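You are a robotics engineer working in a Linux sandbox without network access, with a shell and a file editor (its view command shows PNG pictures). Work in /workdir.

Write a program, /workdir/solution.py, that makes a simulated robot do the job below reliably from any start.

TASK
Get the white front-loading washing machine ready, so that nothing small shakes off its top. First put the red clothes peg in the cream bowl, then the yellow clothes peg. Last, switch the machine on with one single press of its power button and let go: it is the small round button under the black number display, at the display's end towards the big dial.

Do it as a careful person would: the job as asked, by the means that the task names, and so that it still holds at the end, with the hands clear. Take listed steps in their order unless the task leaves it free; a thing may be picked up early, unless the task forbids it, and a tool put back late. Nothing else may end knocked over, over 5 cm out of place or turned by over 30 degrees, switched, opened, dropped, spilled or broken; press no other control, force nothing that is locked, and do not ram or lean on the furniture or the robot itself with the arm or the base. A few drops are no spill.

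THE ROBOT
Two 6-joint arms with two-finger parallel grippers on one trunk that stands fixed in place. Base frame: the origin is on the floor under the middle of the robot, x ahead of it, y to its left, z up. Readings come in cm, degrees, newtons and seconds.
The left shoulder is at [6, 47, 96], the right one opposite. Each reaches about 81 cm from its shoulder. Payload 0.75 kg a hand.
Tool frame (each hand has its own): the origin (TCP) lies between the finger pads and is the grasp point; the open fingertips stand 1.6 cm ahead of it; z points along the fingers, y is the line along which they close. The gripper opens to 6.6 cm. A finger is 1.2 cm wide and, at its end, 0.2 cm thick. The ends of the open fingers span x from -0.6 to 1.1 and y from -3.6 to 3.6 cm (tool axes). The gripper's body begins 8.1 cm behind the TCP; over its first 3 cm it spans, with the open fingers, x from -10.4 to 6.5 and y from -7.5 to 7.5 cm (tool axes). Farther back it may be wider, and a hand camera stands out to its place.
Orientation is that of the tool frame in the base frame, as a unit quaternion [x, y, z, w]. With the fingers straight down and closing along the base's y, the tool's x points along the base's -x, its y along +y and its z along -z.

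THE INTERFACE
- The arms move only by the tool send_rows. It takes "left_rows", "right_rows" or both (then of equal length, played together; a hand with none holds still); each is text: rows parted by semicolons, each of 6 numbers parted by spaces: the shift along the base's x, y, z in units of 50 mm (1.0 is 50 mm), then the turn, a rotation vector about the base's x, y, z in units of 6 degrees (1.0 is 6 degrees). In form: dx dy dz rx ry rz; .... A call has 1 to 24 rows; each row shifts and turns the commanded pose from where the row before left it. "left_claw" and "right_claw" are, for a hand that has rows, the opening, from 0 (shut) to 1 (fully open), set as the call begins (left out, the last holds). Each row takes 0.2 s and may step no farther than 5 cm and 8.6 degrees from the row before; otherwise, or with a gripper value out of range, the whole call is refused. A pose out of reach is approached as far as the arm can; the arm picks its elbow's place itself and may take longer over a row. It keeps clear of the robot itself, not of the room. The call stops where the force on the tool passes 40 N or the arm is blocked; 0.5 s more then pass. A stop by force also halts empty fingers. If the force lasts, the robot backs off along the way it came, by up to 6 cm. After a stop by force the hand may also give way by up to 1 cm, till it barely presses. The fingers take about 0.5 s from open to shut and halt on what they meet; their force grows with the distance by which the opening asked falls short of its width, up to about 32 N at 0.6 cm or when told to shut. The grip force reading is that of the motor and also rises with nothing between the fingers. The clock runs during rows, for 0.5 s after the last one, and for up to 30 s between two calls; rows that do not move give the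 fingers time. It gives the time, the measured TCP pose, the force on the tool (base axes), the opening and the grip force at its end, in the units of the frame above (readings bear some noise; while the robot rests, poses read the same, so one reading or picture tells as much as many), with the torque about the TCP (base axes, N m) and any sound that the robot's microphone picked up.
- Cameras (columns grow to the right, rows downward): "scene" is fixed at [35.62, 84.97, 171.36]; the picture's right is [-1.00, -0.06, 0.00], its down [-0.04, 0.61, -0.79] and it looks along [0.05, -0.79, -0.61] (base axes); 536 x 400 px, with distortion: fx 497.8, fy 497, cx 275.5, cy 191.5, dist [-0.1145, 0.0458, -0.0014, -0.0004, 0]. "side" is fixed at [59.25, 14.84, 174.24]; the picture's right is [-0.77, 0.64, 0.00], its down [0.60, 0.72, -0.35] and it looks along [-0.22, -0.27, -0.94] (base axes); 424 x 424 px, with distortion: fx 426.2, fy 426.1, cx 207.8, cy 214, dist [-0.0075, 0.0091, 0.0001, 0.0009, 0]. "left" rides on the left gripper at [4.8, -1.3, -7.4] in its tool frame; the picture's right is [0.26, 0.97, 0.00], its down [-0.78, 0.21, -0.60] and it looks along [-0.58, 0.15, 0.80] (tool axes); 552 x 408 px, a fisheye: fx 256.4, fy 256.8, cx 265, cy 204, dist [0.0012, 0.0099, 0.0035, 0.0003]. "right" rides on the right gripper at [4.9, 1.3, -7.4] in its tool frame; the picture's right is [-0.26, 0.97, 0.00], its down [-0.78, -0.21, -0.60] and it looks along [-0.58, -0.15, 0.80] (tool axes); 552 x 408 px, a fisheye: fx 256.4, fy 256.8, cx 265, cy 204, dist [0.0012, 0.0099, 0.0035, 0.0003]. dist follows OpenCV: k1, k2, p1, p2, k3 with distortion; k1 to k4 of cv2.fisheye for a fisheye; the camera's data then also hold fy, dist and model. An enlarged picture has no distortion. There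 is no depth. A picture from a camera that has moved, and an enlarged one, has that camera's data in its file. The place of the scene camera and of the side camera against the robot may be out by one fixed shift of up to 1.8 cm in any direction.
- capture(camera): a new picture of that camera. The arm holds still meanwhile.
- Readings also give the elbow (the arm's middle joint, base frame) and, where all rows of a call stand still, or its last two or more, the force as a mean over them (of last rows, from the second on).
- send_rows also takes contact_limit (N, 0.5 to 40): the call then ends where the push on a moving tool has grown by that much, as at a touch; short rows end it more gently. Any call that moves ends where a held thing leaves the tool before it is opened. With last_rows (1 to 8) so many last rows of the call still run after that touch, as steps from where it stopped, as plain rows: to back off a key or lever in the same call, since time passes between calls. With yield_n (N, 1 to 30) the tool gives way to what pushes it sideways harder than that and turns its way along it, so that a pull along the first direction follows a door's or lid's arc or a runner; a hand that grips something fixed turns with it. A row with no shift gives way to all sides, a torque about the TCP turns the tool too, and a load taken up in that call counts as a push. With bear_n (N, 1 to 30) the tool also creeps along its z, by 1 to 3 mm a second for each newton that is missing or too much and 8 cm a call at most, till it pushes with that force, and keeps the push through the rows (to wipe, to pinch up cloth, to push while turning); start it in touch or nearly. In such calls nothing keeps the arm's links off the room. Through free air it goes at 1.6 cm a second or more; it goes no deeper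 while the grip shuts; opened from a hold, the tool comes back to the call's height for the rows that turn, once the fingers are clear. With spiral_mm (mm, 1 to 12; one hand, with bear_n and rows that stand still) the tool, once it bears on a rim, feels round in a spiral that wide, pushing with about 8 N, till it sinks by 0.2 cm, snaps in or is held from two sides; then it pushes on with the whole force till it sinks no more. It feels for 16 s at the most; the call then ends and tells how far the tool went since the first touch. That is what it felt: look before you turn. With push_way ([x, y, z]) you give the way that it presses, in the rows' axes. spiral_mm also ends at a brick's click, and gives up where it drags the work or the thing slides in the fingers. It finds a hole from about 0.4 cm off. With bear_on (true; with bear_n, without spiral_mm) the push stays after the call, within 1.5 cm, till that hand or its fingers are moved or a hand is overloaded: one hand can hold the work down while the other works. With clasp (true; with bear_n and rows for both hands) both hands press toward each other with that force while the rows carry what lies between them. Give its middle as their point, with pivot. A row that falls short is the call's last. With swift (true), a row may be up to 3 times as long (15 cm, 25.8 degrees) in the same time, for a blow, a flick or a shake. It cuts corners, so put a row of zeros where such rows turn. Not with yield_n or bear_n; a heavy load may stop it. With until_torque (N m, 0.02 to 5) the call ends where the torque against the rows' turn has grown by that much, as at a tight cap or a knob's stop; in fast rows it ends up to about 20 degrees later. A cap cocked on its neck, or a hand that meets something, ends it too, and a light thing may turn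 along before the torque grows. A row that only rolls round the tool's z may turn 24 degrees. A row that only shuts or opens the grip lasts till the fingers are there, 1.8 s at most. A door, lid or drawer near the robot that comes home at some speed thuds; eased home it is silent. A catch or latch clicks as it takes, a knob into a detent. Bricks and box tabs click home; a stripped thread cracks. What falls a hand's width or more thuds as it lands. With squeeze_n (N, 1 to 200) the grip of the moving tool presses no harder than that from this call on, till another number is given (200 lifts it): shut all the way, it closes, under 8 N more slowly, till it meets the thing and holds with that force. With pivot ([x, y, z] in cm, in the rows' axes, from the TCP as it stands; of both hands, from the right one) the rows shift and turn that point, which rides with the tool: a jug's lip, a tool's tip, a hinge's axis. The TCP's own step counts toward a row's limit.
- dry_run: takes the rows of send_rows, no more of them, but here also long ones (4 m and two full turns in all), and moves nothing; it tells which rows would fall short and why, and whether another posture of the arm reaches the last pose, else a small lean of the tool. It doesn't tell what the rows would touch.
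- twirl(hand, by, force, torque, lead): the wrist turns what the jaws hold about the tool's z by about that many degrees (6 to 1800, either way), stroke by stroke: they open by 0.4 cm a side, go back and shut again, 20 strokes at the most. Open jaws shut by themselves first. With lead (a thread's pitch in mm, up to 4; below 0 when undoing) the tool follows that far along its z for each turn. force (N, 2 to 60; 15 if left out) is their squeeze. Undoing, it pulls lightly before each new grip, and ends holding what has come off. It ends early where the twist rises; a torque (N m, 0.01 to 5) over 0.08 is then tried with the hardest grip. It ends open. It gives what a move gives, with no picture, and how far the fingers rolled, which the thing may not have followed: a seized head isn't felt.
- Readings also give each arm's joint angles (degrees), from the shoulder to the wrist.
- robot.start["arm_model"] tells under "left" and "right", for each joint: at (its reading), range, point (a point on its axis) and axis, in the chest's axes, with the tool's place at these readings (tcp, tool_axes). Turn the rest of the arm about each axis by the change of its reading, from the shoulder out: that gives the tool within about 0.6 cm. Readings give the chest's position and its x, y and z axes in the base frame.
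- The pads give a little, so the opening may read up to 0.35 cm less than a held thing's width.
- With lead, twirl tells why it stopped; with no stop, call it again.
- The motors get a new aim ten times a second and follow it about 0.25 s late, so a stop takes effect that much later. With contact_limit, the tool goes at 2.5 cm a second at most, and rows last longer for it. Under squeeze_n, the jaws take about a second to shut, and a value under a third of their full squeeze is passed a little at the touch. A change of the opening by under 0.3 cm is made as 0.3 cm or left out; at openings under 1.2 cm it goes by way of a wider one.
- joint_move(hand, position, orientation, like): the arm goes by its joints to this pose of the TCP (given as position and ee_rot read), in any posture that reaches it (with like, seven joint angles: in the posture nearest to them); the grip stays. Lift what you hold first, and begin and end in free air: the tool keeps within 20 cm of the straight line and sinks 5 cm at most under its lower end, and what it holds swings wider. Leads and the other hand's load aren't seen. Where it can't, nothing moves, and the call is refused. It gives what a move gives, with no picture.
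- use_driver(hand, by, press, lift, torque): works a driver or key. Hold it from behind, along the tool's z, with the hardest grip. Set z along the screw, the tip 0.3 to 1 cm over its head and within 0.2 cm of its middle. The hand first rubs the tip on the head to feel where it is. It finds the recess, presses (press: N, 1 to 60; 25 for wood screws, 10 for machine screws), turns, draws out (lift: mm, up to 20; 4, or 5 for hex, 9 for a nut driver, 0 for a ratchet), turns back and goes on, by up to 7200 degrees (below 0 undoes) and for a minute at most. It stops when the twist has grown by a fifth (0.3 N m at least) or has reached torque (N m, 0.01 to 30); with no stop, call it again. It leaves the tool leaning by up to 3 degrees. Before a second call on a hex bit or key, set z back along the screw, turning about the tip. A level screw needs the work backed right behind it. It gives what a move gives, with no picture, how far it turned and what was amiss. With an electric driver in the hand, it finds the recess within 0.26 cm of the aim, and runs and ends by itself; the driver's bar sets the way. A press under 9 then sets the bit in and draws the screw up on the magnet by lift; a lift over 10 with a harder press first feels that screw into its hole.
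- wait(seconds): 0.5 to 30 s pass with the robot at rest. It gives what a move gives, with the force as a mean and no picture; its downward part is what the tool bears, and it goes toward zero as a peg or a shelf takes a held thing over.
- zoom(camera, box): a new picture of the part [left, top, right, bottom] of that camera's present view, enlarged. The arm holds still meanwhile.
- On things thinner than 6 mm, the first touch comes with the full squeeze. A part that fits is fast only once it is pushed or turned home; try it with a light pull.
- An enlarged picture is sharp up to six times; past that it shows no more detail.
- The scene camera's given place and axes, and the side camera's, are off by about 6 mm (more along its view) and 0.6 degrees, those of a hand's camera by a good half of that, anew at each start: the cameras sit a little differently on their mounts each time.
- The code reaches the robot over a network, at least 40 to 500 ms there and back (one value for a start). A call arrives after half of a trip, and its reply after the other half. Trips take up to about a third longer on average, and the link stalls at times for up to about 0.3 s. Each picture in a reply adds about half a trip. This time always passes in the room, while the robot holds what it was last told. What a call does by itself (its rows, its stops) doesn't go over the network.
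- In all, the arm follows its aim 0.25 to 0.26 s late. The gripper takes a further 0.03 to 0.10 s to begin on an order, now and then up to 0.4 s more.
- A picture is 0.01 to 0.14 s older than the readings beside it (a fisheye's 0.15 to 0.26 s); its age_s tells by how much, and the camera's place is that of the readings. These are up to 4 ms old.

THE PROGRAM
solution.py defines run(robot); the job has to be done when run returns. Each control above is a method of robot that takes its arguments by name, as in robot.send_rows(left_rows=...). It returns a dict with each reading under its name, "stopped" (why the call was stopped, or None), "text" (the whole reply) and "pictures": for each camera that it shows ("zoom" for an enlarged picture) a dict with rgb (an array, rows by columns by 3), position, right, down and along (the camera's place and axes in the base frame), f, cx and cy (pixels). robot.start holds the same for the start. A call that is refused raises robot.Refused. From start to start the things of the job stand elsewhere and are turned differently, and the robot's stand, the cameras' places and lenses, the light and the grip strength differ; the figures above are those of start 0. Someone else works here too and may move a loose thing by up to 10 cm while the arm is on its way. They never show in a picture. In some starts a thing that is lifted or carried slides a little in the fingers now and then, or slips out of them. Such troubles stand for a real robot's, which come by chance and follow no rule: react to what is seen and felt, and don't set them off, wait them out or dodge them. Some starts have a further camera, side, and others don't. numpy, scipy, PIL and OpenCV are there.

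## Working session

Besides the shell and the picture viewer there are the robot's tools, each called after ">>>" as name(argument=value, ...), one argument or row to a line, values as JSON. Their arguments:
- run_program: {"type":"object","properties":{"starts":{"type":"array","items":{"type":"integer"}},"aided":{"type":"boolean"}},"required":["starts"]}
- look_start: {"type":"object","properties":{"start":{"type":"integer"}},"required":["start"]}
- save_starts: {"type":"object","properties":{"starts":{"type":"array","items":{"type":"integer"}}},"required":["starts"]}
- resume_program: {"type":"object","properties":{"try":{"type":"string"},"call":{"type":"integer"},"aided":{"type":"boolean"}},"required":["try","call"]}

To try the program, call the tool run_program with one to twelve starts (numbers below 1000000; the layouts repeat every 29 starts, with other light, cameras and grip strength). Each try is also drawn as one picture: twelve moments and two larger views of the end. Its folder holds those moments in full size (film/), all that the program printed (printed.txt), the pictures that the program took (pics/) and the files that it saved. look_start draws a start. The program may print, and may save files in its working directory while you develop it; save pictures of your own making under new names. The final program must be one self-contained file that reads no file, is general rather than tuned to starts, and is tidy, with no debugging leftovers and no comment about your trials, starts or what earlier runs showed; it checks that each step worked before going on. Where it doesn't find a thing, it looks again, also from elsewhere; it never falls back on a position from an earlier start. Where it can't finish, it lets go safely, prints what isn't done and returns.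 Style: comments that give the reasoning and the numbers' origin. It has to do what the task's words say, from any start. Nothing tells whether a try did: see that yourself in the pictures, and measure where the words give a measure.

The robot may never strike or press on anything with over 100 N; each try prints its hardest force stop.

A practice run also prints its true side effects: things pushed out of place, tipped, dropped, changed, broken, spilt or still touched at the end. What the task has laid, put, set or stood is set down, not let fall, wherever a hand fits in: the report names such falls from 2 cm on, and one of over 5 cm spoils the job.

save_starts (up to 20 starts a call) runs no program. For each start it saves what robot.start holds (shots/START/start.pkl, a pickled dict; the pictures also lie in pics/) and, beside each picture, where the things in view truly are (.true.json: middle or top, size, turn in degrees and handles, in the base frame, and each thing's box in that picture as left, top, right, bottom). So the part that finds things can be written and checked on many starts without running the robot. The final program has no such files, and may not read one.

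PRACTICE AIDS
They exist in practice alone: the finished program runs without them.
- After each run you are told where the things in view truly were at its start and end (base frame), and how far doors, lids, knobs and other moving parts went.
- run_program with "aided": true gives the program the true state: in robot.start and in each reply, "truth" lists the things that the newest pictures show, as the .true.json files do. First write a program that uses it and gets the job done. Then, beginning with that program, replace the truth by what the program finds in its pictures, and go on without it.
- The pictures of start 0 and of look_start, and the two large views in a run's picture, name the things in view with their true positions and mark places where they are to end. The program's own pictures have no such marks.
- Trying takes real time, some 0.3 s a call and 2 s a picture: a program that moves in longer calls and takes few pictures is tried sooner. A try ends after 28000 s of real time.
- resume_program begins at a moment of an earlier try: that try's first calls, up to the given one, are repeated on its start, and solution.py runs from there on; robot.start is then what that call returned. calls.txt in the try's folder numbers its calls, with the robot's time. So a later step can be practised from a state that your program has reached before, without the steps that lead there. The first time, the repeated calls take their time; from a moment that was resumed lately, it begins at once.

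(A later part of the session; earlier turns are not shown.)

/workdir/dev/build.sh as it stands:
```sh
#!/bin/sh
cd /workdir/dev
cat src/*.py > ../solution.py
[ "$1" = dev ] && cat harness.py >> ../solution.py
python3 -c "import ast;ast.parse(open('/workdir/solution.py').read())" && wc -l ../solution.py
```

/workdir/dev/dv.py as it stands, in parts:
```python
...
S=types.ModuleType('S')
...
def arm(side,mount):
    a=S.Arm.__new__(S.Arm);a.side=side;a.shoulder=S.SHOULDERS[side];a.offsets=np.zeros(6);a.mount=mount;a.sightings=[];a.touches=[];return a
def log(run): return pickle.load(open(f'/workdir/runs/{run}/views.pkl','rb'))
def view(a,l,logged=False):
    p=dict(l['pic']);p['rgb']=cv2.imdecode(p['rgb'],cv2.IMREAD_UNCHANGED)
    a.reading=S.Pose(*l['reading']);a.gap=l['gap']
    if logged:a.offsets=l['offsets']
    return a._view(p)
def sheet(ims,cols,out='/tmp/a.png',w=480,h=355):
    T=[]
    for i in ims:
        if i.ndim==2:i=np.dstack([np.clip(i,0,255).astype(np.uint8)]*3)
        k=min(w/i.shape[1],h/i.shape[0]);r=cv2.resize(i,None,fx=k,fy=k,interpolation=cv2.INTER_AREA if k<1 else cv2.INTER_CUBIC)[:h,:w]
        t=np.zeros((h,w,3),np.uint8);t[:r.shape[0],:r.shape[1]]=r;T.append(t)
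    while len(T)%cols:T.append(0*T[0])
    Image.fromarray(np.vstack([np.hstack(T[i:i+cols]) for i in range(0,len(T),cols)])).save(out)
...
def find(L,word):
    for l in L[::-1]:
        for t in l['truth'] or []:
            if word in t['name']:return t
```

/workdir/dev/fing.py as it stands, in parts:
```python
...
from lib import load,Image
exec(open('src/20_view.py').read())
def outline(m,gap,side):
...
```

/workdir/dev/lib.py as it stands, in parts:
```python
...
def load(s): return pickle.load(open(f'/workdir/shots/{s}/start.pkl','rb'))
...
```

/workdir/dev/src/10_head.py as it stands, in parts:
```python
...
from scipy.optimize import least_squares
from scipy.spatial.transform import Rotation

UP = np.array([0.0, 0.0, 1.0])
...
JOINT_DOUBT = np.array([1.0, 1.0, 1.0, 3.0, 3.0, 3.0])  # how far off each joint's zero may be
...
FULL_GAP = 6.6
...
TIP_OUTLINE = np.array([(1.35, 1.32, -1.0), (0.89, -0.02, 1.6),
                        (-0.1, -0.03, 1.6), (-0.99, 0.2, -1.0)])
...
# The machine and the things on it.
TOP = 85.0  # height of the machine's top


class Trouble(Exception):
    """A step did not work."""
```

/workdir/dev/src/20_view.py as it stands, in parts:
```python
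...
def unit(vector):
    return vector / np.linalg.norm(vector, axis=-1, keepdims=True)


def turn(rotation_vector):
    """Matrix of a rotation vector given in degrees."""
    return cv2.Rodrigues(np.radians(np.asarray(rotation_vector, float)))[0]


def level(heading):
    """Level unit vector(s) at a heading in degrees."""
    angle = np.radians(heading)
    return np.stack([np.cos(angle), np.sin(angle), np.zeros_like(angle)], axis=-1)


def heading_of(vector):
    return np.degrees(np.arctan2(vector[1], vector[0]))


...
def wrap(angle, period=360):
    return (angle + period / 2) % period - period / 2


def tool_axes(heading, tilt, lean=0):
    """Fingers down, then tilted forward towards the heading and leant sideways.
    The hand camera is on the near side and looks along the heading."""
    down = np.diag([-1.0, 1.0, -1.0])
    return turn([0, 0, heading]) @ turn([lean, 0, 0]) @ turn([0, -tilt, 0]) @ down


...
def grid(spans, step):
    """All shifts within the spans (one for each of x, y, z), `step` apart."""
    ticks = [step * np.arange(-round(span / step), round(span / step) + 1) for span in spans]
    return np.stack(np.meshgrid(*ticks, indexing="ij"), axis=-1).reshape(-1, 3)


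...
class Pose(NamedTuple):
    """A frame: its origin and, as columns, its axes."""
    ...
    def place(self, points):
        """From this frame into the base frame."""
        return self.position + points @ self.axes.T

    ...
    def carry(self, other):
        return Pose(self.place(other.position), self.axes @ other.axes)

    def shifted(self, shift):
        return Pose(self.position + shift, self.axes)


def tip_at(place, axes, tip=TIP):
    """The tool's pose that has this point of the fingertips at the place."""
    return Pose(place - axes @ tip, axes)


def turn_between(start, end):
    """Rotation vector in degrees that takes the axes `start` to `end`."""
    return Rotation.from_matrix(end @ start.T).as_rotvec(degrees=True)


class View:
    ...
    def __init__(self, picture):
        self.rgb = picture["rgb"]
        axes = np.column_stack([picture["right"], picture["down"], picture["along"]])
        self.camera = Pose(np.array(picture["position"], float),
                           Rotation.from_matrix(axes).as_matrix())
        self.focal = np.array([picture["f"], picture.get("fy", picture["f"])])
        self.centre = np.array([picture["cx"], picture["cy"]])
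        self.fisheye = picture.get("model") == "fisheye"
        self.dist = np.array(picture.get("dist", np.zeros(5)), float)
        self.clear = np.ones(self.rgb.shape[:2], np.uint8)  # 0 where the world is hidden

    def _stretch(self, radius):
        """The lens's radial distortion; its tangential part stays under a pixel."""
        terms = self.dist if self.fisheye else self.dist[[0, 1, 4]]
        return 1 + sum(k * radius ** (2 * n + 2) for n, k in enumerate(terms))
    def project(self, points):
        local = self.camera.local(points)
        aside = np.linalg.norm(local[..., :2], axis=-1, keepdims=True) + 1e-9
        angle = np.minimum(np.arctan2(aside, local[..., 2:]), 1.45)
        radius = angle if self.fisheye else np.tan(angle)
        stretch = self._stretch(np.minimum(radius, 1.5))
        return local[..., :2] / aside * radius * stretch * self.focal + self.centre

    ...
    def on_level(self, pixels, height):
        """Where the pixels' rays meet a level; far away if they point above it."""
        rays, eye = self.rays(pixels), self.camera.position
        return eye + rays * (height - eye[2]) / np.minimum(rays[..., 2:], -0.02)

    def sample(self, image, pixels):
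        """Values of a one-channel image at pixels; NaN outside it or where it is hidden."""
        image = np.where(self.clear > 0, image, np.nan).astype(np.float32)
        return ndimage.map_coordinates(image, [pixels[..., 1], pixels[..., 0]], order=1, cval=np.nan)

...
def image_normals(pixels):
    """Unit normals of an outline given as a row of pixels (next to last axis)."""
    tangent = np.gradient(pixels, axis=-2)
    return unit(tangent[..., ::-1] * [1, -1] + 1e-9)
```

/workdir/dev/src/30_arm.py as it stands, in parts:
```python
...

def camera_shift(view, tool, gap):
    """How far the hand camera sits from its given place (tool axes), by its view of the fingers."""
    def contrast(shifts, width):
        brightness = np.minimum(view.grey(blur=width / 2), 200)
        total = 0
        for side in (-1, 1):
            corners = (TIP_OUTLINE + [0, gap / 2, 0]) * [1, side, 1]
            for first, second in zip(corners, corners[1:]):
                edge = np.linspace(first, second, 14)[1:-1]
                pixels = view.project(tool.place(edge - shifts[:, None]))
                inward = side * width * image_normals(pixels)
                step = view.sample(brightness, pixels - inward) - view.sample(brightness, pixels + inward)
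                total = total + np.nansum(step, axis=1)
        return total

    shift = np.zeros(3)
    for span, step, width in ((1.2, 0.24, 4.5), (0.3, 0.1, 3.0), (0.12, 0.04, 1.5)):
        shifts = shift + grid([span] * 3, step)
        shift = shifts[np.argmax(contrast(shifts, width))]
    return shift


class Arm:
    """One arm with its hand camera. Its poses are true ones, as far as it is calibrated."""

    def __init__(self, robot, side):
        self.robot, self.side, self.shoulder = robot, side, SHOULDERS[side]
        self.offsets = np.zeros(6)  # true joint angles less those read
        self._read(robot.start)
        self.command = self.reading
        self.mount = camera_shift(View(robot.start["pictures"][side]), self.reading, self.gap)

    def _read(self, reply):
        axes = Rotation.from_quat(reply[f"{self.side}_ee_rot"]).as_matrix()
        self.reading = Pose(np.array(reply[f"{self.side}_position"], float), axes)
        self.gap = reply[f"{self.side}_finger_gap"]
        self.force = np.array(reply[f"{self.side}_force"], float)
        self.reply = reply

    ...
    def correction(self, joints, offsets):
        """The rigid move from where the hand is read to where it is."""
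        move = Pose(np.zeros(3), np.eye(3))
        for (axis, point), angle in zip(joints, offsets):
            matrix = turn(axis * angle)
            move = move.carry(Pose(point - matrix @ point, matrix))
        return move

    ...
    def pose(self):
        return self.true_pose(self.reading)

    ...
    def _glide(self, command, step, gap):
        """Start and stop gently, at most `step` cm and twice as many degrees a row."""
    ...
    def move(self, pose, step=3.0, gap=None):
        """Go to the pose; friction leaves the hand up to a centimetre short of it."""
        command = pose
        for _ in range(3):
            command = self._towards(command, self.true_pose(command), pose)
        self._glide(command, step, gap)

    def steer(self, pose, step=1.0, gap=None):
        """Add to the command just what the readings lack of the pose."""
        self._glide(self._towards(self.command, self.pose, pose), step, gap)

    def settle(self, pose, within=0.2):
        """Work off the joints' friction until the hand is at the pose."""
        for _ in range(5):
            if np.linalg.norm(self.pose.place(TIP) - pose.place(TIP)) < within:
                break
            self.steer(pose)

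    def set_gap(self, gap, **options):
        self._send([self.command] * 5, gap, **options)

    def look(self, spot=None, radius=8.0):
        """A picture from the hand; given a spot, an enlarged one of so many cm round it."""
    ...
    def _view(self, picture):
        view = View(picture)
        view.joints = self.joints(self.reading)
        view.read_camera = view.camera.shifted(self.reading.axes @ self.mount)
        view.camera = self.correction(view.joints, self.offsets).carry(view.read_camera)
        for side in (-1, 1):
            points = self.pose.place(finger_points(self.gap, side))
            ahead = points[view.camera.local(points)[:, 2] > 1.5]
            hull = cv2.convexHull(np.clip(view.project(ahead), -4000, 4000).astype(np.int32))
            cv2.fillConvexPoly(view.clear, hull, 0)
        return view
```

View /tmp/a.png

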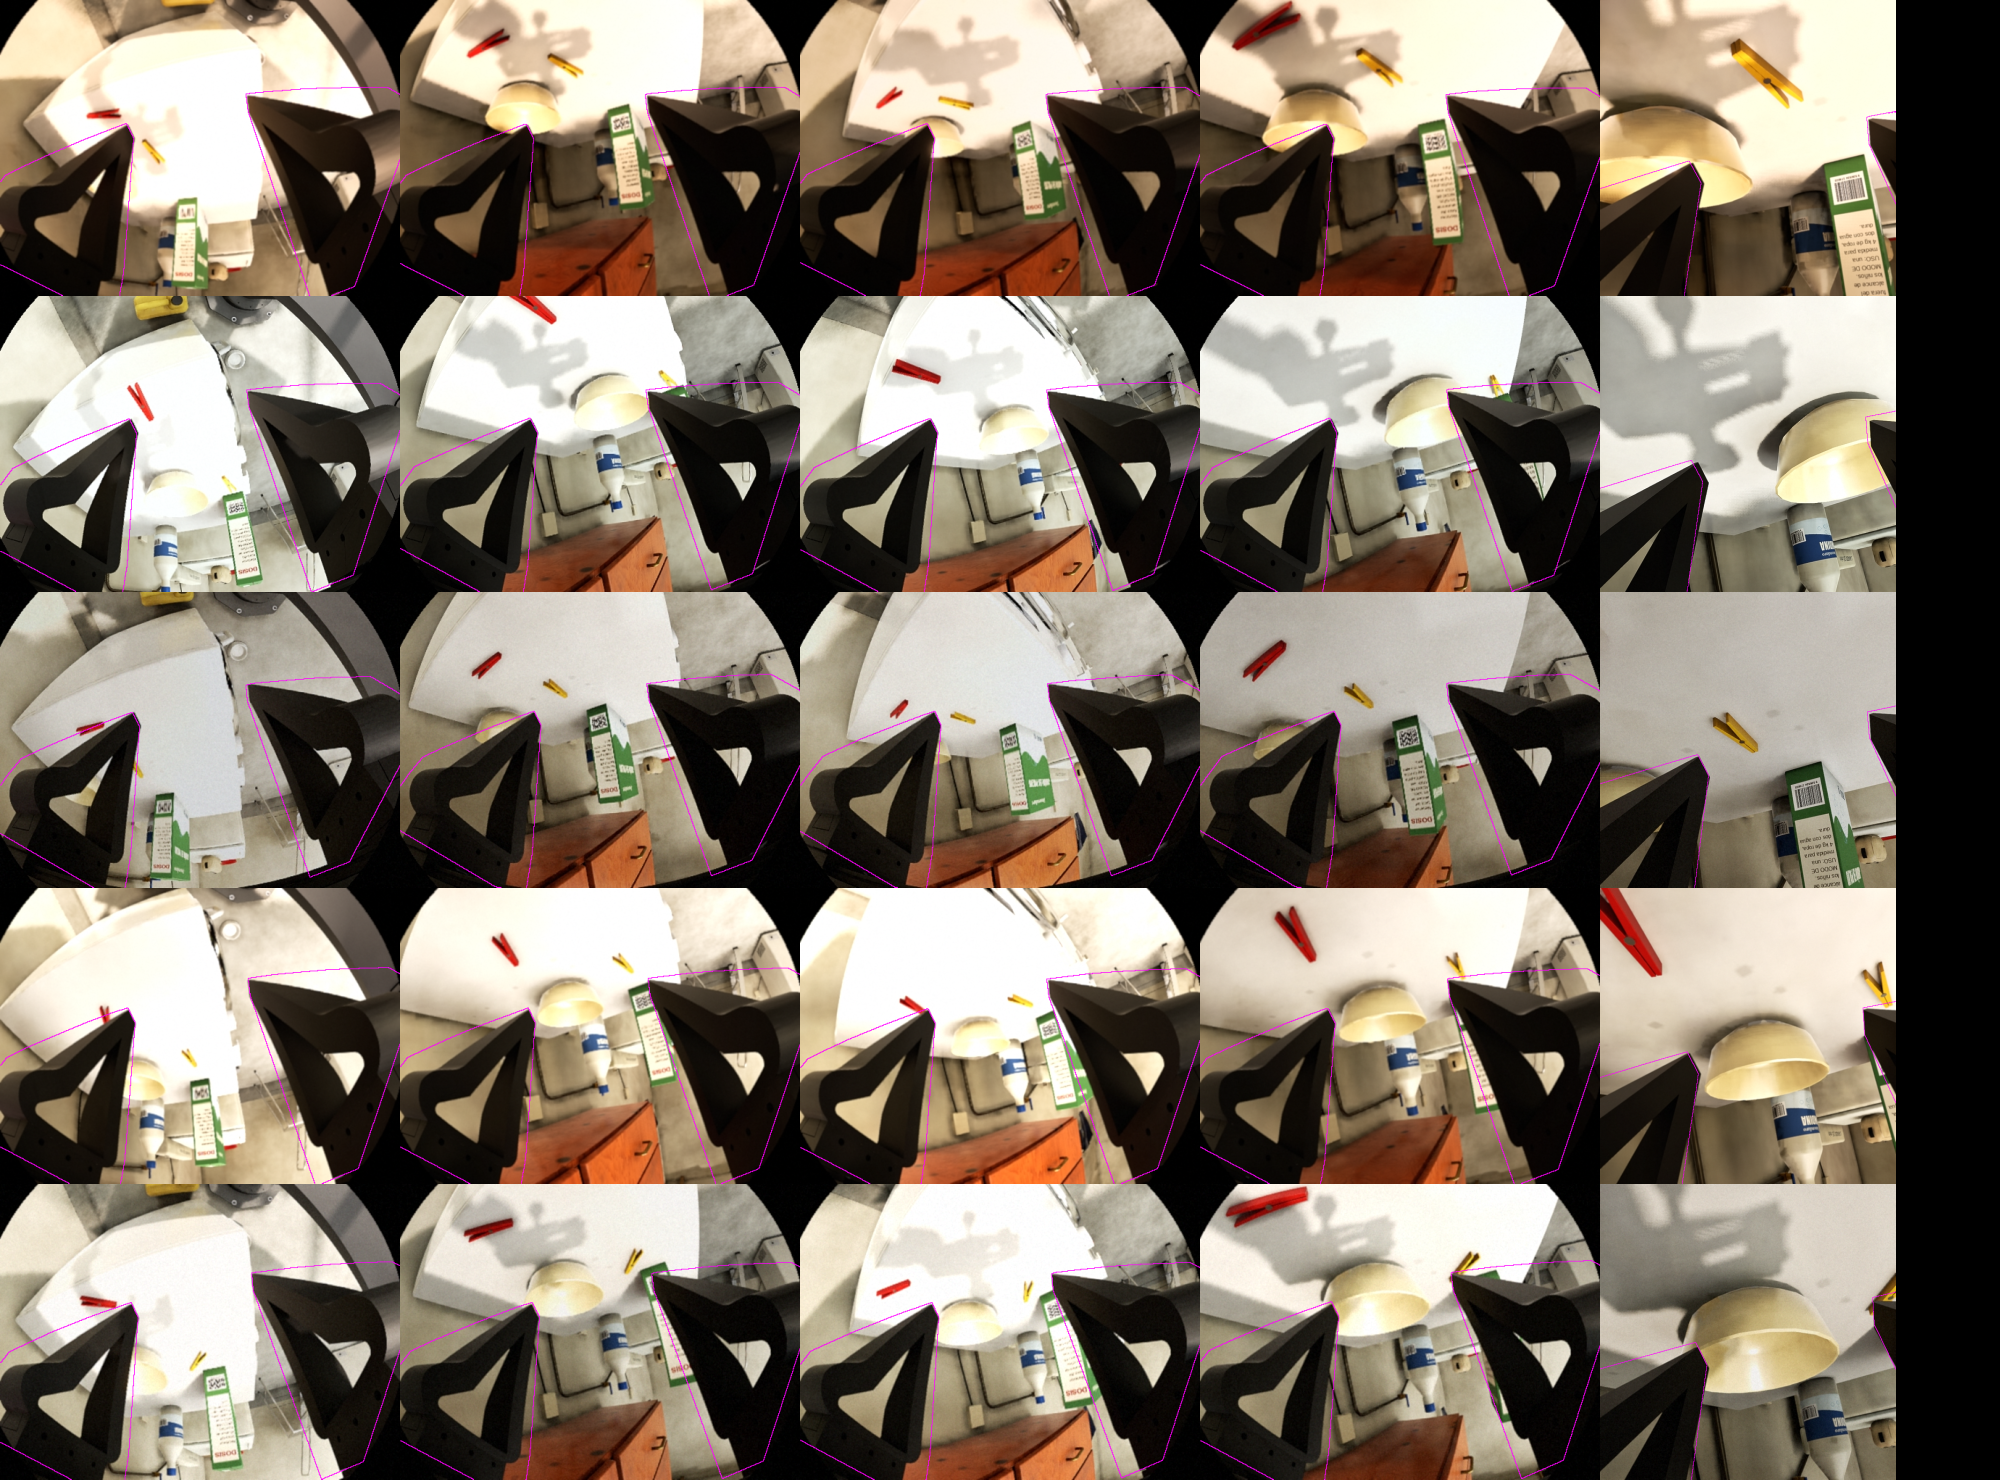

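```bash
cd /workdir/dev; python3 - <<'EOF'
from dv import *
ims=[]
for s in (7,19,1,9,22):
    L=log(f'007_start{s}');a=arm('left',L[-1]['mount'])
    for k in (7,8,9,11):
        v=view(a,L[k]);im=v.rgb.copy();ims.append(im)
sheet(ims,4,w=480,h=355)
EOF
```

```text
(no output)
```

View /tmp/a.png

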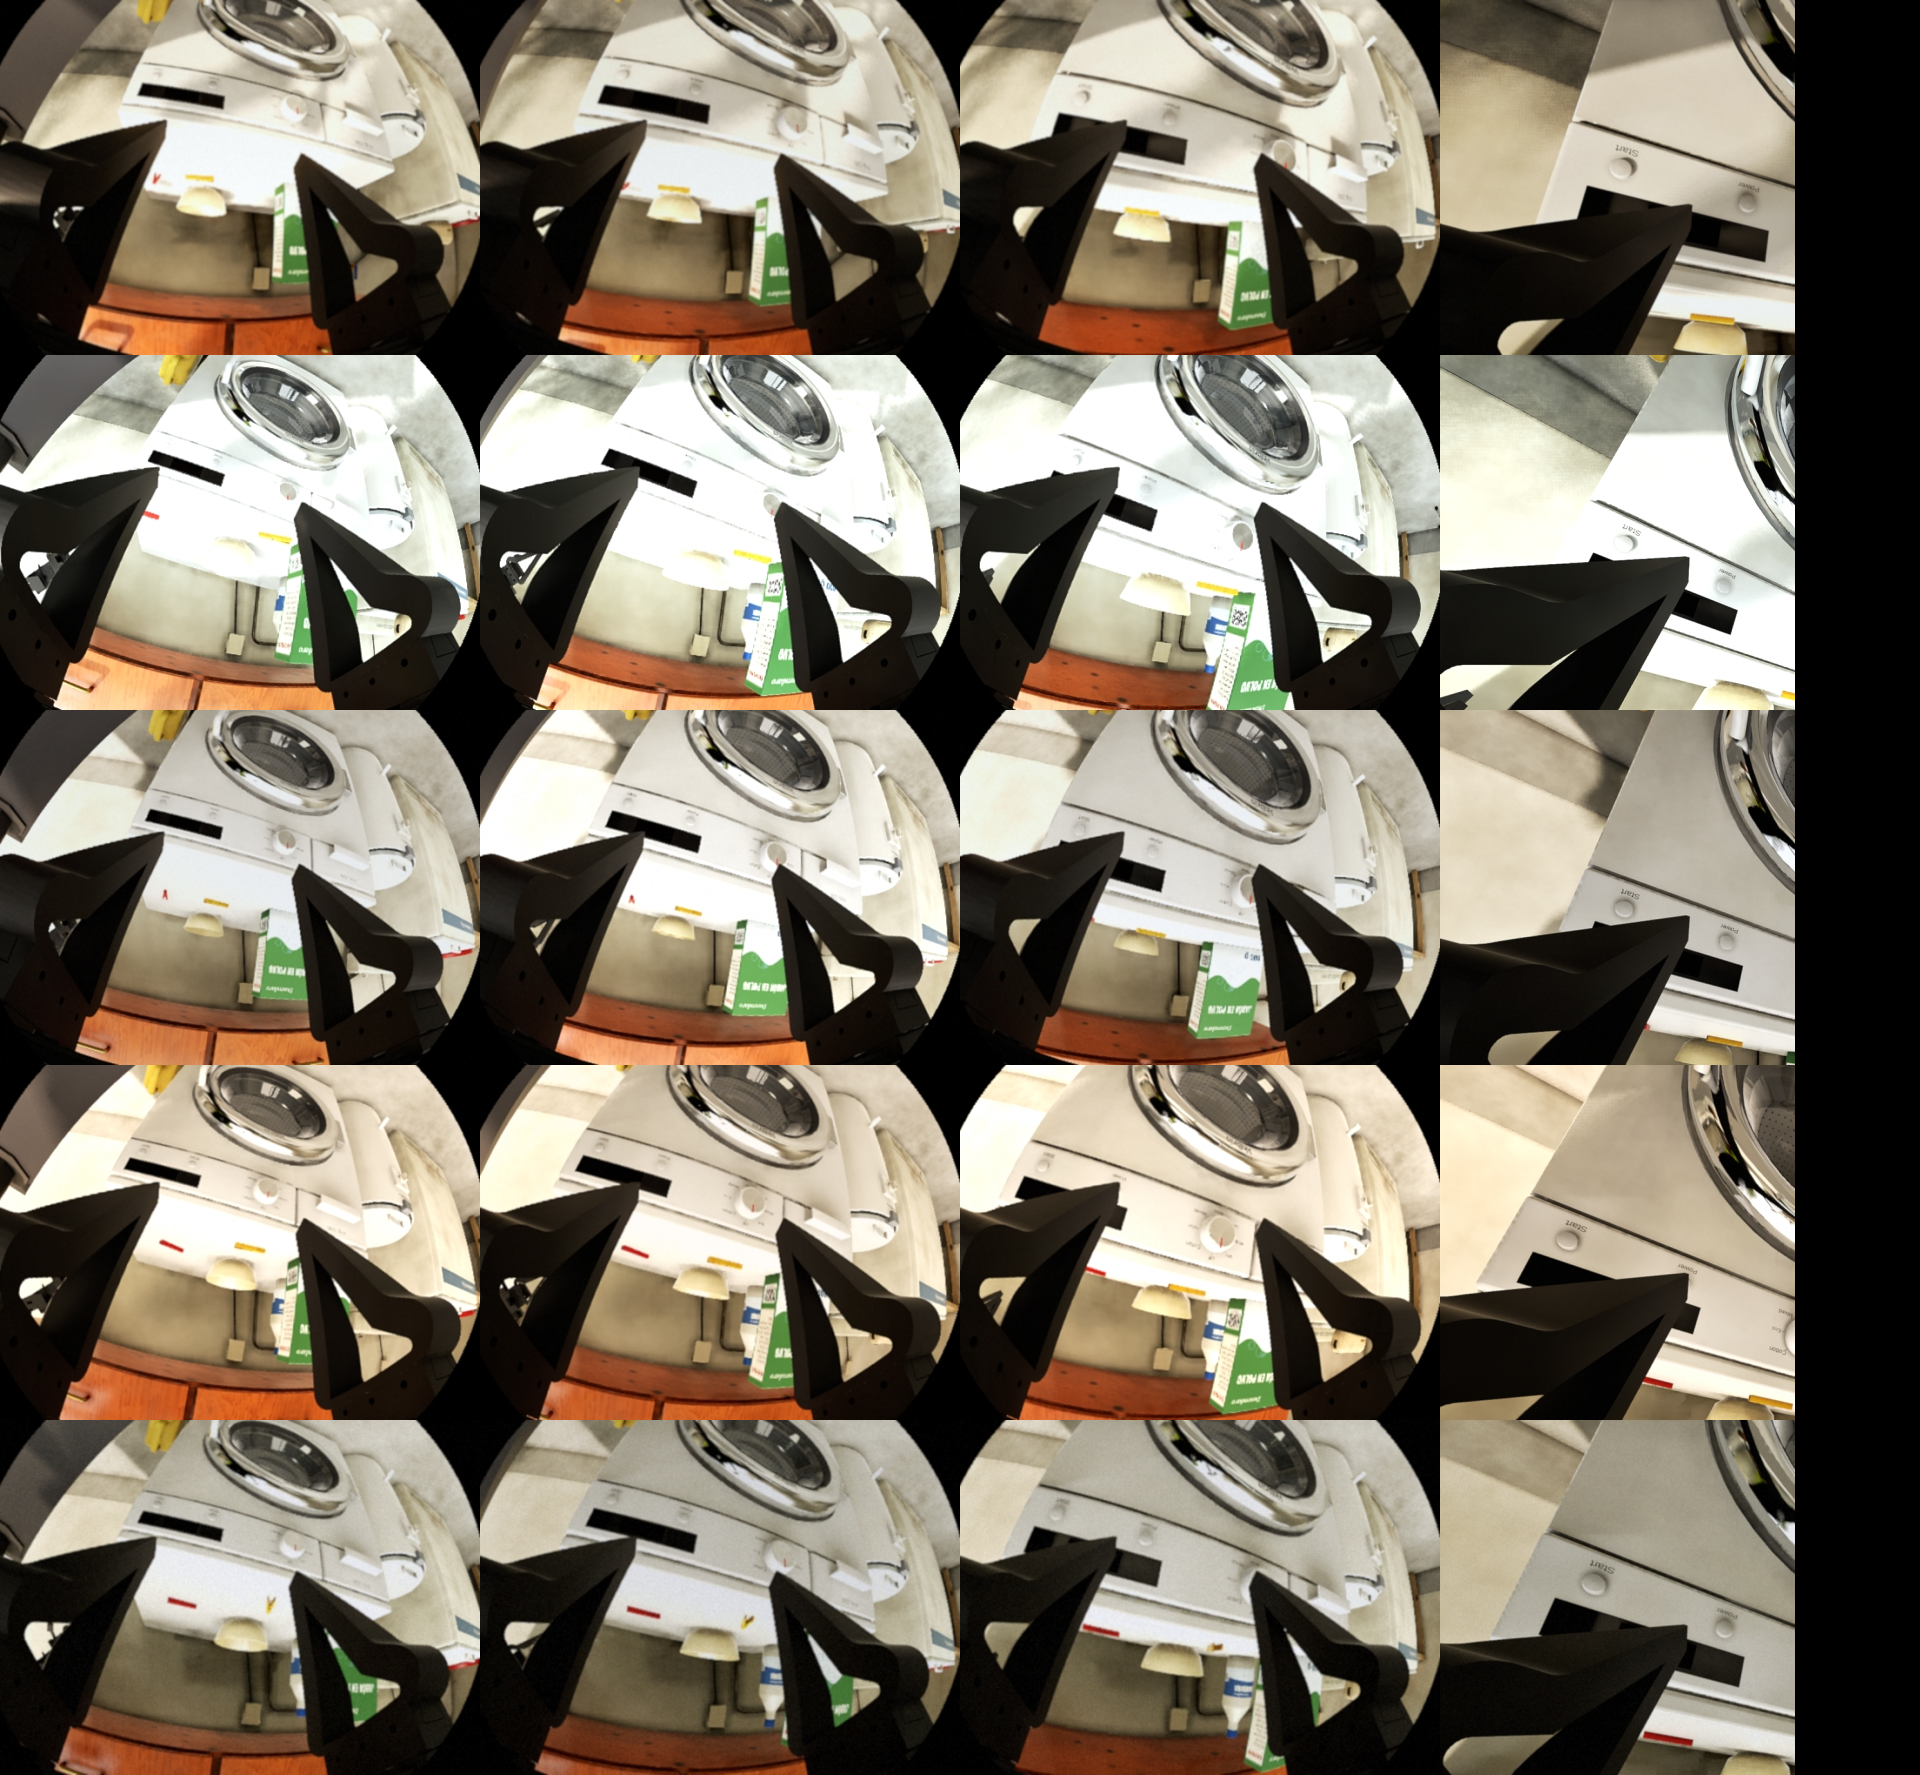

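```bash
cd /workdir/dev; python3 - <<'EOF'
s=open('src/10_head.py').read()
s=s.replace('''TOP = 85.0  # height of the machine's top
''','''TOP = 85.0  # height of the machine's top
# A peg lies flat as a wedge: 7.2 long, 1.0 high, 0.7 wide at its mouth (+x), 1.8 at its tail.
PEG = np.array([(x, side * half, z) for x, half in ((3.6, 0.35), (-3.6, 0.9))
                for side in (-1, 1) for z in (-0.5, 0.5)])
PEG_ENDS = np.array([(3.6, 0.0, 0.0), (-3.6, 0.0, 0.0)])
PEG_LEVEL = TOP + 0.5
# The panel's frame has its origin at the foot of the power button, x into the machine,
# y towards the dial and z up. The display's corners in it:
DISPLAY = np.array([(0, 2.5, 2.0), (0, 2.5, 5.2), (0, -12.5, 5.2), (0, -12.5, 2.0)])
BUTTON_LEVEL, BUTTON_RADIUS, BUTTON_PROUD = 76.0, 0.8, 0.45
''').replace("from scipy.spatial.transform","from scipy.spatial.distance import pdist\nfrom scipy.spatial.transform")
open('src/10_head.py','w').write(s)

s=open('src/20_view.py').read()
s=s.replace('''        self.clear = np.ones(self.rgb.shape[:2], np.uint8)  # 0 where the world is hidden
''','''        self.clear = np.ones(self.rgb.shape[:2], np.uint8)  # 0 where the world is hidden
        if self.fisheye:  # its corners are black
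            rows, columns = np.indices(self.clear.shape)
            self.clear[np.hypot(columns - self.centre[0], rows - self.centre[1]) > 262] = 0
''')
s=s.replace('''    return unit(tangent[..., ::-1] * [1, -1] + 1e-9)
''','''    return unit(tangent[..., ::-1] * [1, -1] + 1e-9)


def step_across(view, image, edges, shifts, width):
    """For each shift of the edges (rows of points), by how much the image is brighter on
    their left, as the picture shows them, than on their right, summed along them."""
    pixels = view.project(edges + shifts[:, None, None])
    left = width * image_normals(pixels)
    return np.nansum(view.sample(image, pixels + left) - view.sample(image, pixels - left), axis=(1, 2))


def sides_of(corners, count=12):
    """Rows of points along the sides from corner to corner, short of the corners."""
    return np.array([np.linspace(a, b, count + 2)[1:-1] for a, b in zip(corners, corners[1:])])


def align_dark(view, edges):
    """The shift, up to 1.2 cm each way, that lays the edges round a black thing on their right."""
    shift = np.zeros(3)
    pixels_per_cm = view.focal[0] / np.linalg.norm(edges.mean(axis=(0, 1)) - view.camera.position)
    for span, step in ((1.2, 0.24), (0.3, 0.1), (0.12, 0.04)):
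        width = max(1.5, 0.9 * step * pixels_per_cm)
        brightness = view.grey(blur=width / 2)
        shifts = shift + grid([span] * 3, step)
        shift = shifts[np.argmax(step_across(view, np.minimum(brightness, 200), edges, shifts, width))]
    return shift
''')
open('src/20_view.py','w').write(s)

s=open('src/30_arm.py').read()
a=s.index('def camera_shift');b=s.index('class Arm')
s=s[:a]+'''def camera_shift(view, tool, gap):
    """How far the hand camera sits from its given place (tool axes), by its view of the fingers."""
    corners = TIP_OUTLINE + [0, gap / 2, 0]
    edges = np.vstack([sides_of(corners[::-1]), sides_of(corners * [1, -1, 1])])
    return -align_dark(view, tool.place(edges)) @ tool.axes


'''+s[b:]
s=s.replace('''        self._read(robot.start)
''','''        self.sightings, self.touches = [], []  # what the offsets are fitted to
        self._read(robot.start)
''')
s=s.replace('''        view.camera = self.correction(view.joints, self.offsets).carry(view.read_camera)
''','''        view.camera = self.camera_of(view, self.offsets)
''')
s=s.rstrip()+'''

    def camera_of(self, view, offsets):
        return self.correction(view.joints, offsets).carry(view.read_camera)

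    def note_sighting(self, name, view, seen, marks):
        """Keep the rays to points of a thing. `marks` has their true heights and distances."""
        self.sightings.append((name, view, unit(view.camera.local(seen)), marks))

    def note_touch(self, point):
        """Keep that this point of the tool is now on the machine's top."""
        self.touches.append((self.joints(self.reading), self.reading.place(point)))

    def _misfits(self, offsets):
        misfits, known = [], {}
        for name, view, rays, marks in self.sightings:
            camera = self.camera_of(view, offsets)
            rays = rays @ camera.axes.T
            steepness = np.maximum(-rays[:, 2], 0.1)
            ranges = (camera.position[2] - marks[:, 2]) / steepness
            points = camera.position + rays * ranges[:, None]
            # 0.2 cm of backlash and a pixel or two, which count for more in a slanting view.
            doubt = np.mean((0.2 + 0.005 * ranges) / steepness)
            misfits.append((pdist(points) - pdist(marks)) / (0.5 * doubt))
            middle, heading = points.mean(axis=0), heading_of(points[0] - points[-1])
            earlier = known.setdefault(name, [])
            for old_middle, old_heading, old_doubt in earlier:
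                apart = np.r_[(middle - old_middle)[:2], wrap(heading - old_heading, 180) / 8]
                misfits.append(apart / np.hypot(doubt, old_doubt) / len(earlier) ** 0.25)
            earlier.append((middle, heading, doubt))
        for joints, point in self.touches:
            misfits.append([(self.correction(joints, offsets).place(point)[2] - TOP) / 0.15])
        return np.concatenate(misfits + [0.3 * offsets / JOINT_DOUBT] * 11)

    def calibrate(self, *views):
        """Fit the joints' offsets so that each thing has its size and stays in its place from
        view to view. A thing that someone has moved gives outliers, which the loss ignores.
        The priors are split up, so that the loss leaves them whole."""
        for scale in (3.0, 1.0):
            self.offsets = least_squares(self._misfits, self.offsets, loss="cauchy", f_scale=scale,
                                         ftol=1e-4, max_nfev=20).x
        for view in views:
            view.camera = self.camera_of(view, self.offsets)


'''
open('src/30_arm.py','w').write(s)
EOF
cat > src/40_sight.py <<'EOF'
# ---------------------------------------------------------------- finding things

def patches(view, mask):
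    """The convex outlines, in pixels, of those patches of a mask that are seen whole."""
    hidden = cv2.erode(view.clear, np.ones((5, 5)), borderValue=0) == 0
    count, labels, stats, _ = cv2.connectedComponentsWithStats(mask.astype(np.uint8) & view.clear)
    cut = set(labels[hidden])
    for label in range(1, count):
        if stats[label, cv2.CC_STAT_AREA] >= 25 and label not in cut:
            yield cv2.convexHull(cv2.findNonZero((labels == label).astype(np.uint8)))[:, 0].astype(float)


def fit_shape(view, outline, corners, guess):
    """The pose near the guess in which a convex shape has this outline, and the misfit in cm.
    Outlines are compared by how far they reach in sixteen directions. The guess's height and
    uprightness count only a little, since the camera's own may be wrong."""
    rays = view.rays(outline)
    frame = np.linalg.svd(rays, full_matrices=False)[2]  # line of sight, length, breadth
    frame *= np.sign(frame[0] @ rays[0])

    def flatten(vectors):
        local = vectors @ frame.T
        return local[:, 1:] / local[:, :1]

    def posed(change):
        return Pose(guess.position + change[:3], turn(change[3:]) @ guess.axes)

    def misfits(change):
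        points = posed(change).place(corners) - view.camera.position
        beyond = (flatten(points) @ directions).max(axis=0) - reaches
        return np.r_[beyond * distance, change[2:5] * [0.04, 0.03, 0.03]]

    circle = level(np.arange(0, 360, 22.5))[:, :2]
    directions = unit(circle / (np.ptp(flatten(rays), axis=0) + 1e-6)).T
    reaches = (flatten(rays) @ directions).max(axis=0)
    distance = np.linalg.norm(guess.position - view.camera.position)
    fit = least_squares(misfits, np.zeros(6), method="lm", x_scale=[1, 1, 1, 8, 8, 8], ftol=1e-3)
    return posed(fit.x), np.sqrt(np.mean(fit.fun ** 2))


def long_way(points):
    """Heading of the direction in which points on a level spread most."""
    return heading_of(np.linalg.svd(points - points.mean(axis=0), full_matrices=False)[2][0])


def find_display(view):
    """The panel's frame, by the black display, or None."""
    grey = view.grey()
    surround = cv2.morphologyEx(grey, cv2.MORPH_CLOSE, np.ones((61, 61)))
    middle, best, least = DISPLAY.mean(axis=0), None, 0.2
    for outline in patches(view, (grey < 0.5 * surround) & (surround > 70)):
        points = view.on_level(outline, BUTTON_LEVEL + middle[2])
        centre = (points.max(axis=0) + points.min(axis=0)) / 2
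        if not 8 < pdist(points).max() < 30:
            continue
        sight = heading_of(centre - view.camera.position)
        axes = turn([0, 0, sight + wrap(long_way(points) + 90 - sight, 180)])
        panel, misfit = fit_shape(view, outline, DISPLAY, Pose(centre - axes @ middle, axes))
        if misfit < least:
            best, least = panel, misfit
    return best


EOF
python3 - <<'EOF'
from dv import *
import time
for s in (7,9,14,19,21,22,1,16):
    L=log(f'007_start{s}');d=pickle.load(open(f'/workdir/shots/{s}/start.pkl','rb'))
    a=S.Arm(types.SimpleNamespace(start=d),'left');print(s,a.mount,L[-1]['mount'],find(L,'power')['centre'])
    for k in (7,8,9):
        t=time.time();v=view(a,L[k]);p=S.find_display(v)
        if p is None: print('   none');continue
        a.note_sighting('d',v,p.place(S.DISPLAY),S.DISPLAY+[0,0,76]);a.calibrate(v);q=S.find_display(v)
        print('  ',p.position,S.turn_between(np.eye(3),p.axes),'->',q.position,S.turn_between(np.eye(3),q.axes),a.offsets,round(time.time()-t,2))
EOF
```

```text
7 [ 0.3  -0.06 -0.26] [ 0.3  -0.06 -0.26] [39.2, -1.0, 76.0]
   [38.25 -1.39 74.83] [ -1.6   -4.04 -36.66] -> [38.68 -2.35 75.83] [ -2.27  -5.   -36.88] [-0.   -0.23 -0.23  0.42 -0.96 -0.02] 0.07
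   [39.78 -1.66 75.57] [ -5.32  -2.83 -39.52] -> [39.96 -2.04 75.58] [ -4.77  -3.41 -41.42] [ 0.    0.07 -0.1   1.88 -1.65  0.36] 0.07
   none
9 [-0.1   0.1   0.34] [-0.1   0.1   0.34] [39.2, -8.0, 76.0]
   [41.04 -8.66 73.84] [ -3.21  -4.16 -46.24] -> [41.43 -9.74 76.03] [ -1.86  -6.84 -43.88] [-0.   -0.33 -0.33  0.7  -1.53 -0.  ] 0.08
   none
   none
14 [-0.14  0.18 -0.12] [-0.14  0.18 -0.14] [39.2, -1.0, 76.0]
   [40.75 -3.57 75.85] [ -3.29  -7.71 -45.63] -> [40.83 -3.71 76.02] [ -3.4   -7.88 -45.72] [ 0.   -0.04 -0.04  0.09 -0.13  0.01] 0.06
   none
   none
19 [-0.2   0.2   0.14] [-0.2   0.2   0.16] [42.7, -4.5, 76.0]
   [45.   -4.67 73.94] [  0.96  -4.89 -47.13] -> [45.44 -6.89 76.13] [ -0.93  -6.58 -46.78] [ 0.   -0.41 -0.42  0.05 -2.19 -0.45] 0.06
   none
   none
21 [ 0.34  0.3  -0.1 ] [ 0.34  0.3  -0.08] [39.2, -1.0, 76.0]
   [40.41 -1.86 75.37] [ -2.17  -3.18 -43.69] -> [40.73 -2.29 75.87] [ -2.39  -3.72 -44.14] [ 0.   -0.11 -0.11  0.42 -0.41  0.09] 0.05
   [40.16 -2.14 76.02] [ -2.13  -2.83 -44.24] -> [40.01 -2.16 75.92] [ -2.15  -2.66 -44.26] [ 0.   -0.06 -0.16 -0.04 -0.42  0.5 ] 0.06
   none
22 [0.1  0.34 0.04] [0.1  0.34 0.06] [39.2, -1.0, 76.0]
   [40.8  -2.38 75.37] [ -2.5   -5.56 -42.01] -> [41.07 -2.89 75.92] [ -2.86  -6.12 -42.32] [-0.   -0.12 -0.12  0.31 -0.49  0.03] 0.07
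   noneTraceback (most recent call last):
  File "<stdin>", line 10, in <module>
AttributeError: 'NoneType' object has no attribute 'position'
```

```bash
cd /workdir/dev; python3 - <<'EOF'
s=open('src/40_sight.py').read()
s=s.replace('''    reaches = (flatten(rays) @ directions).max(axis=0)
''','''    # A bright ground eats about 0.7 pixels into a darker thing's edge.
    reaches = (flatten(rays) @ directions).max(axis=0) + 0.7 / view.focal[0]
''')
open('src/40_sight.py','w').write(s)
EOF
python3 - <<'EOF'
from dv import *
import time
f0=S.fit_shape
def f1(view,o,c,g):
    r=f0(view,o,c,g)
    if r[1]<.35:print('       cand',o.mean(0),r[0].position,S.turn_between(np.eye(3),r[0].axes),round(r[1],3),round(cv2.contourArea(o.astype(np.float32))))
    return r
S.fit_shape=f1
for s in (7,9,14,19,21,22,1,16):
    L=log(f'007_start{s}');d=pickle.load(open(f'/workdir/shots/{s}/start.pkl','rb'))
    a=S.Arm(types.SimpleNamespace(start=d),'left');print(s,find(L,'power')['centre'])
    for k in (7,8,9):
        t=time.time();v=view(a,L[k]);print('   view',k);p=S.find_display(v)
EOF
```

```text
7 [39.2, -1.0, 76.0]
   view 7
       cand [141.    61.27] [ 27.6  -18.15  63.32] [ 13.75  -8.81 -28.49] 0.228 390
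       cand [204.61 107.33] [37.77 -0.89 75.27] [ -0.54  -1.1  -36.59] 0.049 1480
       cand [223.57 262.43] [158.19 -90.95  72.21] [11.16 -8.95 30.33] 0.178 20
   view 8
       cand [109.    36.73] [ 27.17 -12.57  66.47] [ 12.57  -8.02 -28.24] 0.176 886
       cand [329.75  76.25] [48.4  12.1  62.34] [ -7.93 -10.81 -42.62] 0.215 688
       cand [327.3 107.8] [51.97 11.42 66.78] [ -0.68 -25.71 -31.3 ] 0.272 528
       cand [195.   115.67] [39.37 -0.36 75.03] [ -3.56   0.11 -38.84] 0.045 2822
   view 9
       cand [334.07 138.13] [47.47 10.92 70.52] [ -6.64 -40.76 -29.29] 0.309 500
9 [39.2, -8.0, 76.0]
   view 7
       cand [307.85 101.15] [45.41 11.79 71.52] [ -9.05  -9.62 -43.16] 0.305 810
       cand [196.25 123.19] [40.49 -7.91 74.36] [ -1.68  -0.85 -46.1 ] 0.049 1228
       cand [452.91 160.45] [82.81 41.12 58.88] [ 15.84 -11.9   10.82] 0.333 286
       cand [195.9 207.1] [104.97 -71.48  56.9 ] [-19.16 -11.55 -80.44] 0.258 76
   view 8
   view 9
       cand [150.62 106.77] [41.1  -7.2  70.84] [-17.51 -41.16 -42.9 ] 0.336 376
14 [39.2, -1.0, 76.0]
   view 7
       cand [261.42  48.5 ] [39.55  7.31 65.61] [ -8.16  14.61 -72.23] 0.335 1010
       cand [142.9  65.3] [ 29.87 -19.44  62.62] [ 14.87 -10.11 -33.18] 0.256 443
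       cand [200.94 119.71] [40.29 -3.02 76.24] [ -1.94  -4.75 -45.58] 0.068 1466
   view 8
   view 9
19 [42.7, -4.5, 76.0]
   view 7
       cand [218.47 129.59] [44.4  -3.99 74.47] [  2.66  -1.68 -46.78] 0.046 1268
       cand [450.14 180.  ] [92.76 43.2  59.56] [  1.14  -5.43 -11.8 ] 0.34 264
   view 8
       cand [460.5  191.25] [96.25 43.89 58.6 ] [ -3.93 -10.18 -17.04] 0.294 222
   view 9
21 [39.2, -1.0, 76.0]
   view 7
       cand [205.88 118.59] [39.92 -1.31 75.8 ] [ -0.82  -0.21 -43.58] 0.042 1524
       cand [462.92 157.42] [80.   46.71 59.63] [27.38  1.05 31.94] 0.35 326
       cand [310.38 215.38] [93.34 -7.03 66.67] [15.18  3.68 57.04] 0.164 51
   view 8
       cand [198.75 123.5 ] [39.72 -1.32 75.85] [ -0.86  -0.09 -43.54] 0.03 2857
       cand [309.5 234.7] [93.97 -4.8  73.02] [ 1.73  7.31 57.36] 0.107 124
   view 9
22 [39.2, -1.0, 76.0]
   view 7
       cand [273.83  50.67] [38.44  8.84 66.05] [-16.45  21.21 -73.94] 0.341 944
       cand [210.12 120.71] [40.3  -1.84 75.78] [ -1.26  -2.5  -41.95] 0.044 1450
       cand [463.5 156.5] [83.61 45.7  56.78] [-10.01  -4.75 -15.48] 0.333 285
       cand [209.55 210.36] [103.89 -59.32  58.97] [-12.5  -13.22 -54.58] 0.229 116
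       cand [243.5  257.38] [172.06 -83.67  64.38] [   1.95    6.77 -107.56] 0.235 18
   view 8
       cand [184.75 220.33] [100.73 -54.3   70.15] [ -5.18 -25.15 -32.12] 0.232 154
       cand [268.93 243.71] [129.93 -30.03  70.03] [ -4.25 -11.88 -24.71] 0.259 176
   view 9
       cand [157.5  91.5] [40.04 -4.91 69.48] [-17.03 -36.51 -41.75] 0.307 520
       cand [296.08 137.92] [49.9   8.14 70.51] [-13.04 -41.38 -37.57] 0.32 386
       cand [294.86 260.86] [172.85 -19.76  71.76] [ 4.16 -3.61 56.65] 0.095 32
1 [42.7, -4.5, 76.0]
   view 7
       cand [215.81 130.  ] [42.97 -4.29 74.66] [ -1.26   0.29 -44.65] 0.037 1264
       cand [452.6 161.4] [86.77 42.56 56.03] [ -5.9   -9.83 -12.77] 0.319 237
       cand [305.22 234.22] [109.34 -15.53  67.86] [10.51  7.6  56.33] 0.137 46
   view 8
       cand [301.5 245.5] [106.83 -11.21  74.95] [ 6.11  4.69 58.69] 0.088 70
   view 9
16 [39.2, -1.0, 76.0]
   view 7
       cand [279.07  40.5 ] [36.11 10.28 67.65] [-14.09  20.5  -73.83] 0.33 1192
       cand [294.41  68.41] [31.27 14.45 82.33] [-28.42  13.65 -73.32] 0.339 2078
       cand [211.35 106.82] [39.12 -0.87 74.86] [  0.33  -0.84 -45.22] 0.04 1521
       cand [463.44 158.11] [85.   44.95 56.74] [ -9.22  -4.12 -20.63] 0.328 250
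       cand [318.33 224.78] [98.03 -6.34 68.67] [ 6.92 10.87 56.3 ] 0.126 82
   view 8
       cand [204.31 114.25] [39.68 -0.51 75.23] [  0.14  -0.29 -45.46] 0.025 2964
       cand [321.29 240.71] [83.69  0.71 78.24] [ 6.55  6.83 61.52] 0.105 148
   view 9
```

```bash
cd /workdir/dev; python3 - <<'EOF'
s=open('src/40_sight.py').read()
s=s.replace('''def patches(view, mask):''','''def patches(view, mask, least_area):''').replace("cv2.CC_STAT_AREA] >= 25","cv2.CC_STAT_AREA] >= least_area")
s=s.replace("DISPLAY.mean(axis=0), None, 0.2","DISPLAY.mean(axis=0), None, 0.13")
s=s.replace("(grey < 0.5 * surround) & (surround > 70)):","(grey < 0.5 * surround) & (surround > 70), 400):")
s=s.replace("if not 8 < pdist(points).max() < 30:","if not 8 < pdist(points).max() < 30 or np.linalg.norm(centre - view.camera.position) > 60:")
open('src/40_sight.py','w').write(s)
EOF
cat > src/60_button.py <<'EOF'
# ---------------------------------------------------------------- the power button

PRESSER = np.array([-0.1, 0.0, 1.6])  # the corner of the shut fingertips that leads


def facing(panel, place, veer=17, tilt=42):
    """The pose that has the presser at a place of the panel's frame."""
    inward = panel.axes[:, 0]
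    fingers = tool_axes(heading_of(inward) + veer, tilt)[:, 2]
    across = unit(np.cross(inward, fingers))
    axes = np.column_stack([np.cross(across, fingers), across, fingers])
    return tip_at(panel.place(np.array(place, float)), axes, PRESSER)


def sight_panel(arm):
    view = arm.look()
    panel = find_display(view)
    if panel is None:
        return None
    arm.note_sighting("display", view, panel.place(DISPLAY), DISPLAY + BUTTON_LEVEL * UP)
    arm.calibrate(view)
    panel = find_display(view)
    print("panel", panel.position, turn_between(np.eye(3), panel.axes), arm.offsets)
    return Pose(panel.position, turn([0, 0, heading_of(panel.axes[:, 1]) - 90]))


def switch_on(arm):
    arm.move(Pose(np.array([24.0, 13.0, 101.0]), tool_axes(-40, 44)))
    panel = sight_panel(arm)
    for place, veer, tilt in (((-12, -3, 20), -8, 38), ((-8, 4, 15), 10, 45), ((-4, -2, 12), 17, 42)):
        arm.move(facing(panel, place, veer, tilt))
        panel = sight_panel(arm) or panel
    arm.move(facing(panel, (-4, 0, 0)), step=2)
    arm.settle(facing(panel, (-2.5, 0, -0.2)))
    arm.look()
    view = arm.look(panel.place(np.array([0, -1, 2.0])), 6)
    shift = align_dark(view, sides_of(panel.place(DISPLAY[[0, 3, 2, 1, 0]]), 30))
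    print("shift", shift @ panel.axes)
    panel = panel.shifted(shift)
    arm.panel = panel
    view = arm.look(panel.position, 3)
    arm.set_gap(0, squeeze_n=10)
    arm.settle(facing(panel, (-1.5, 0, -0.2)), 0.12)
    for depth in np.arange(-1.25, 0.3, 0.25):
        before = panel.local(arm.pose.place(PRESSER))
        if depth < -0.6:
            arm.steer(facing(panel, (depth, 0, -0.2)))
        else:
            arm._glide(arm.command.shifted(0.25 * panel.axes[:, 0]), 1, None)
        print(depth, panel.local(arm.pose.place(PRESSER)), arm.force @ panel.axes)
    print(arm.reply["text"])
    arm.look(panel.position, 3)
    arm.move(facing(panel, (-4, 0, 0)), step=1.5)
    arm.move(facing(panel, (-6, -2, 13)), gap=FULL_GAP)
    arm.look()
    arm.look(panel.place(np.array([0, -4, 2.0])), 10)


EOF
cat > src/90_run.py <<'EOF'
def run(robot):
    left = Arm(robot, "left")
    switch_on(left)
EOF
./build.sh dev
```

```text
573 ../solution.py
```

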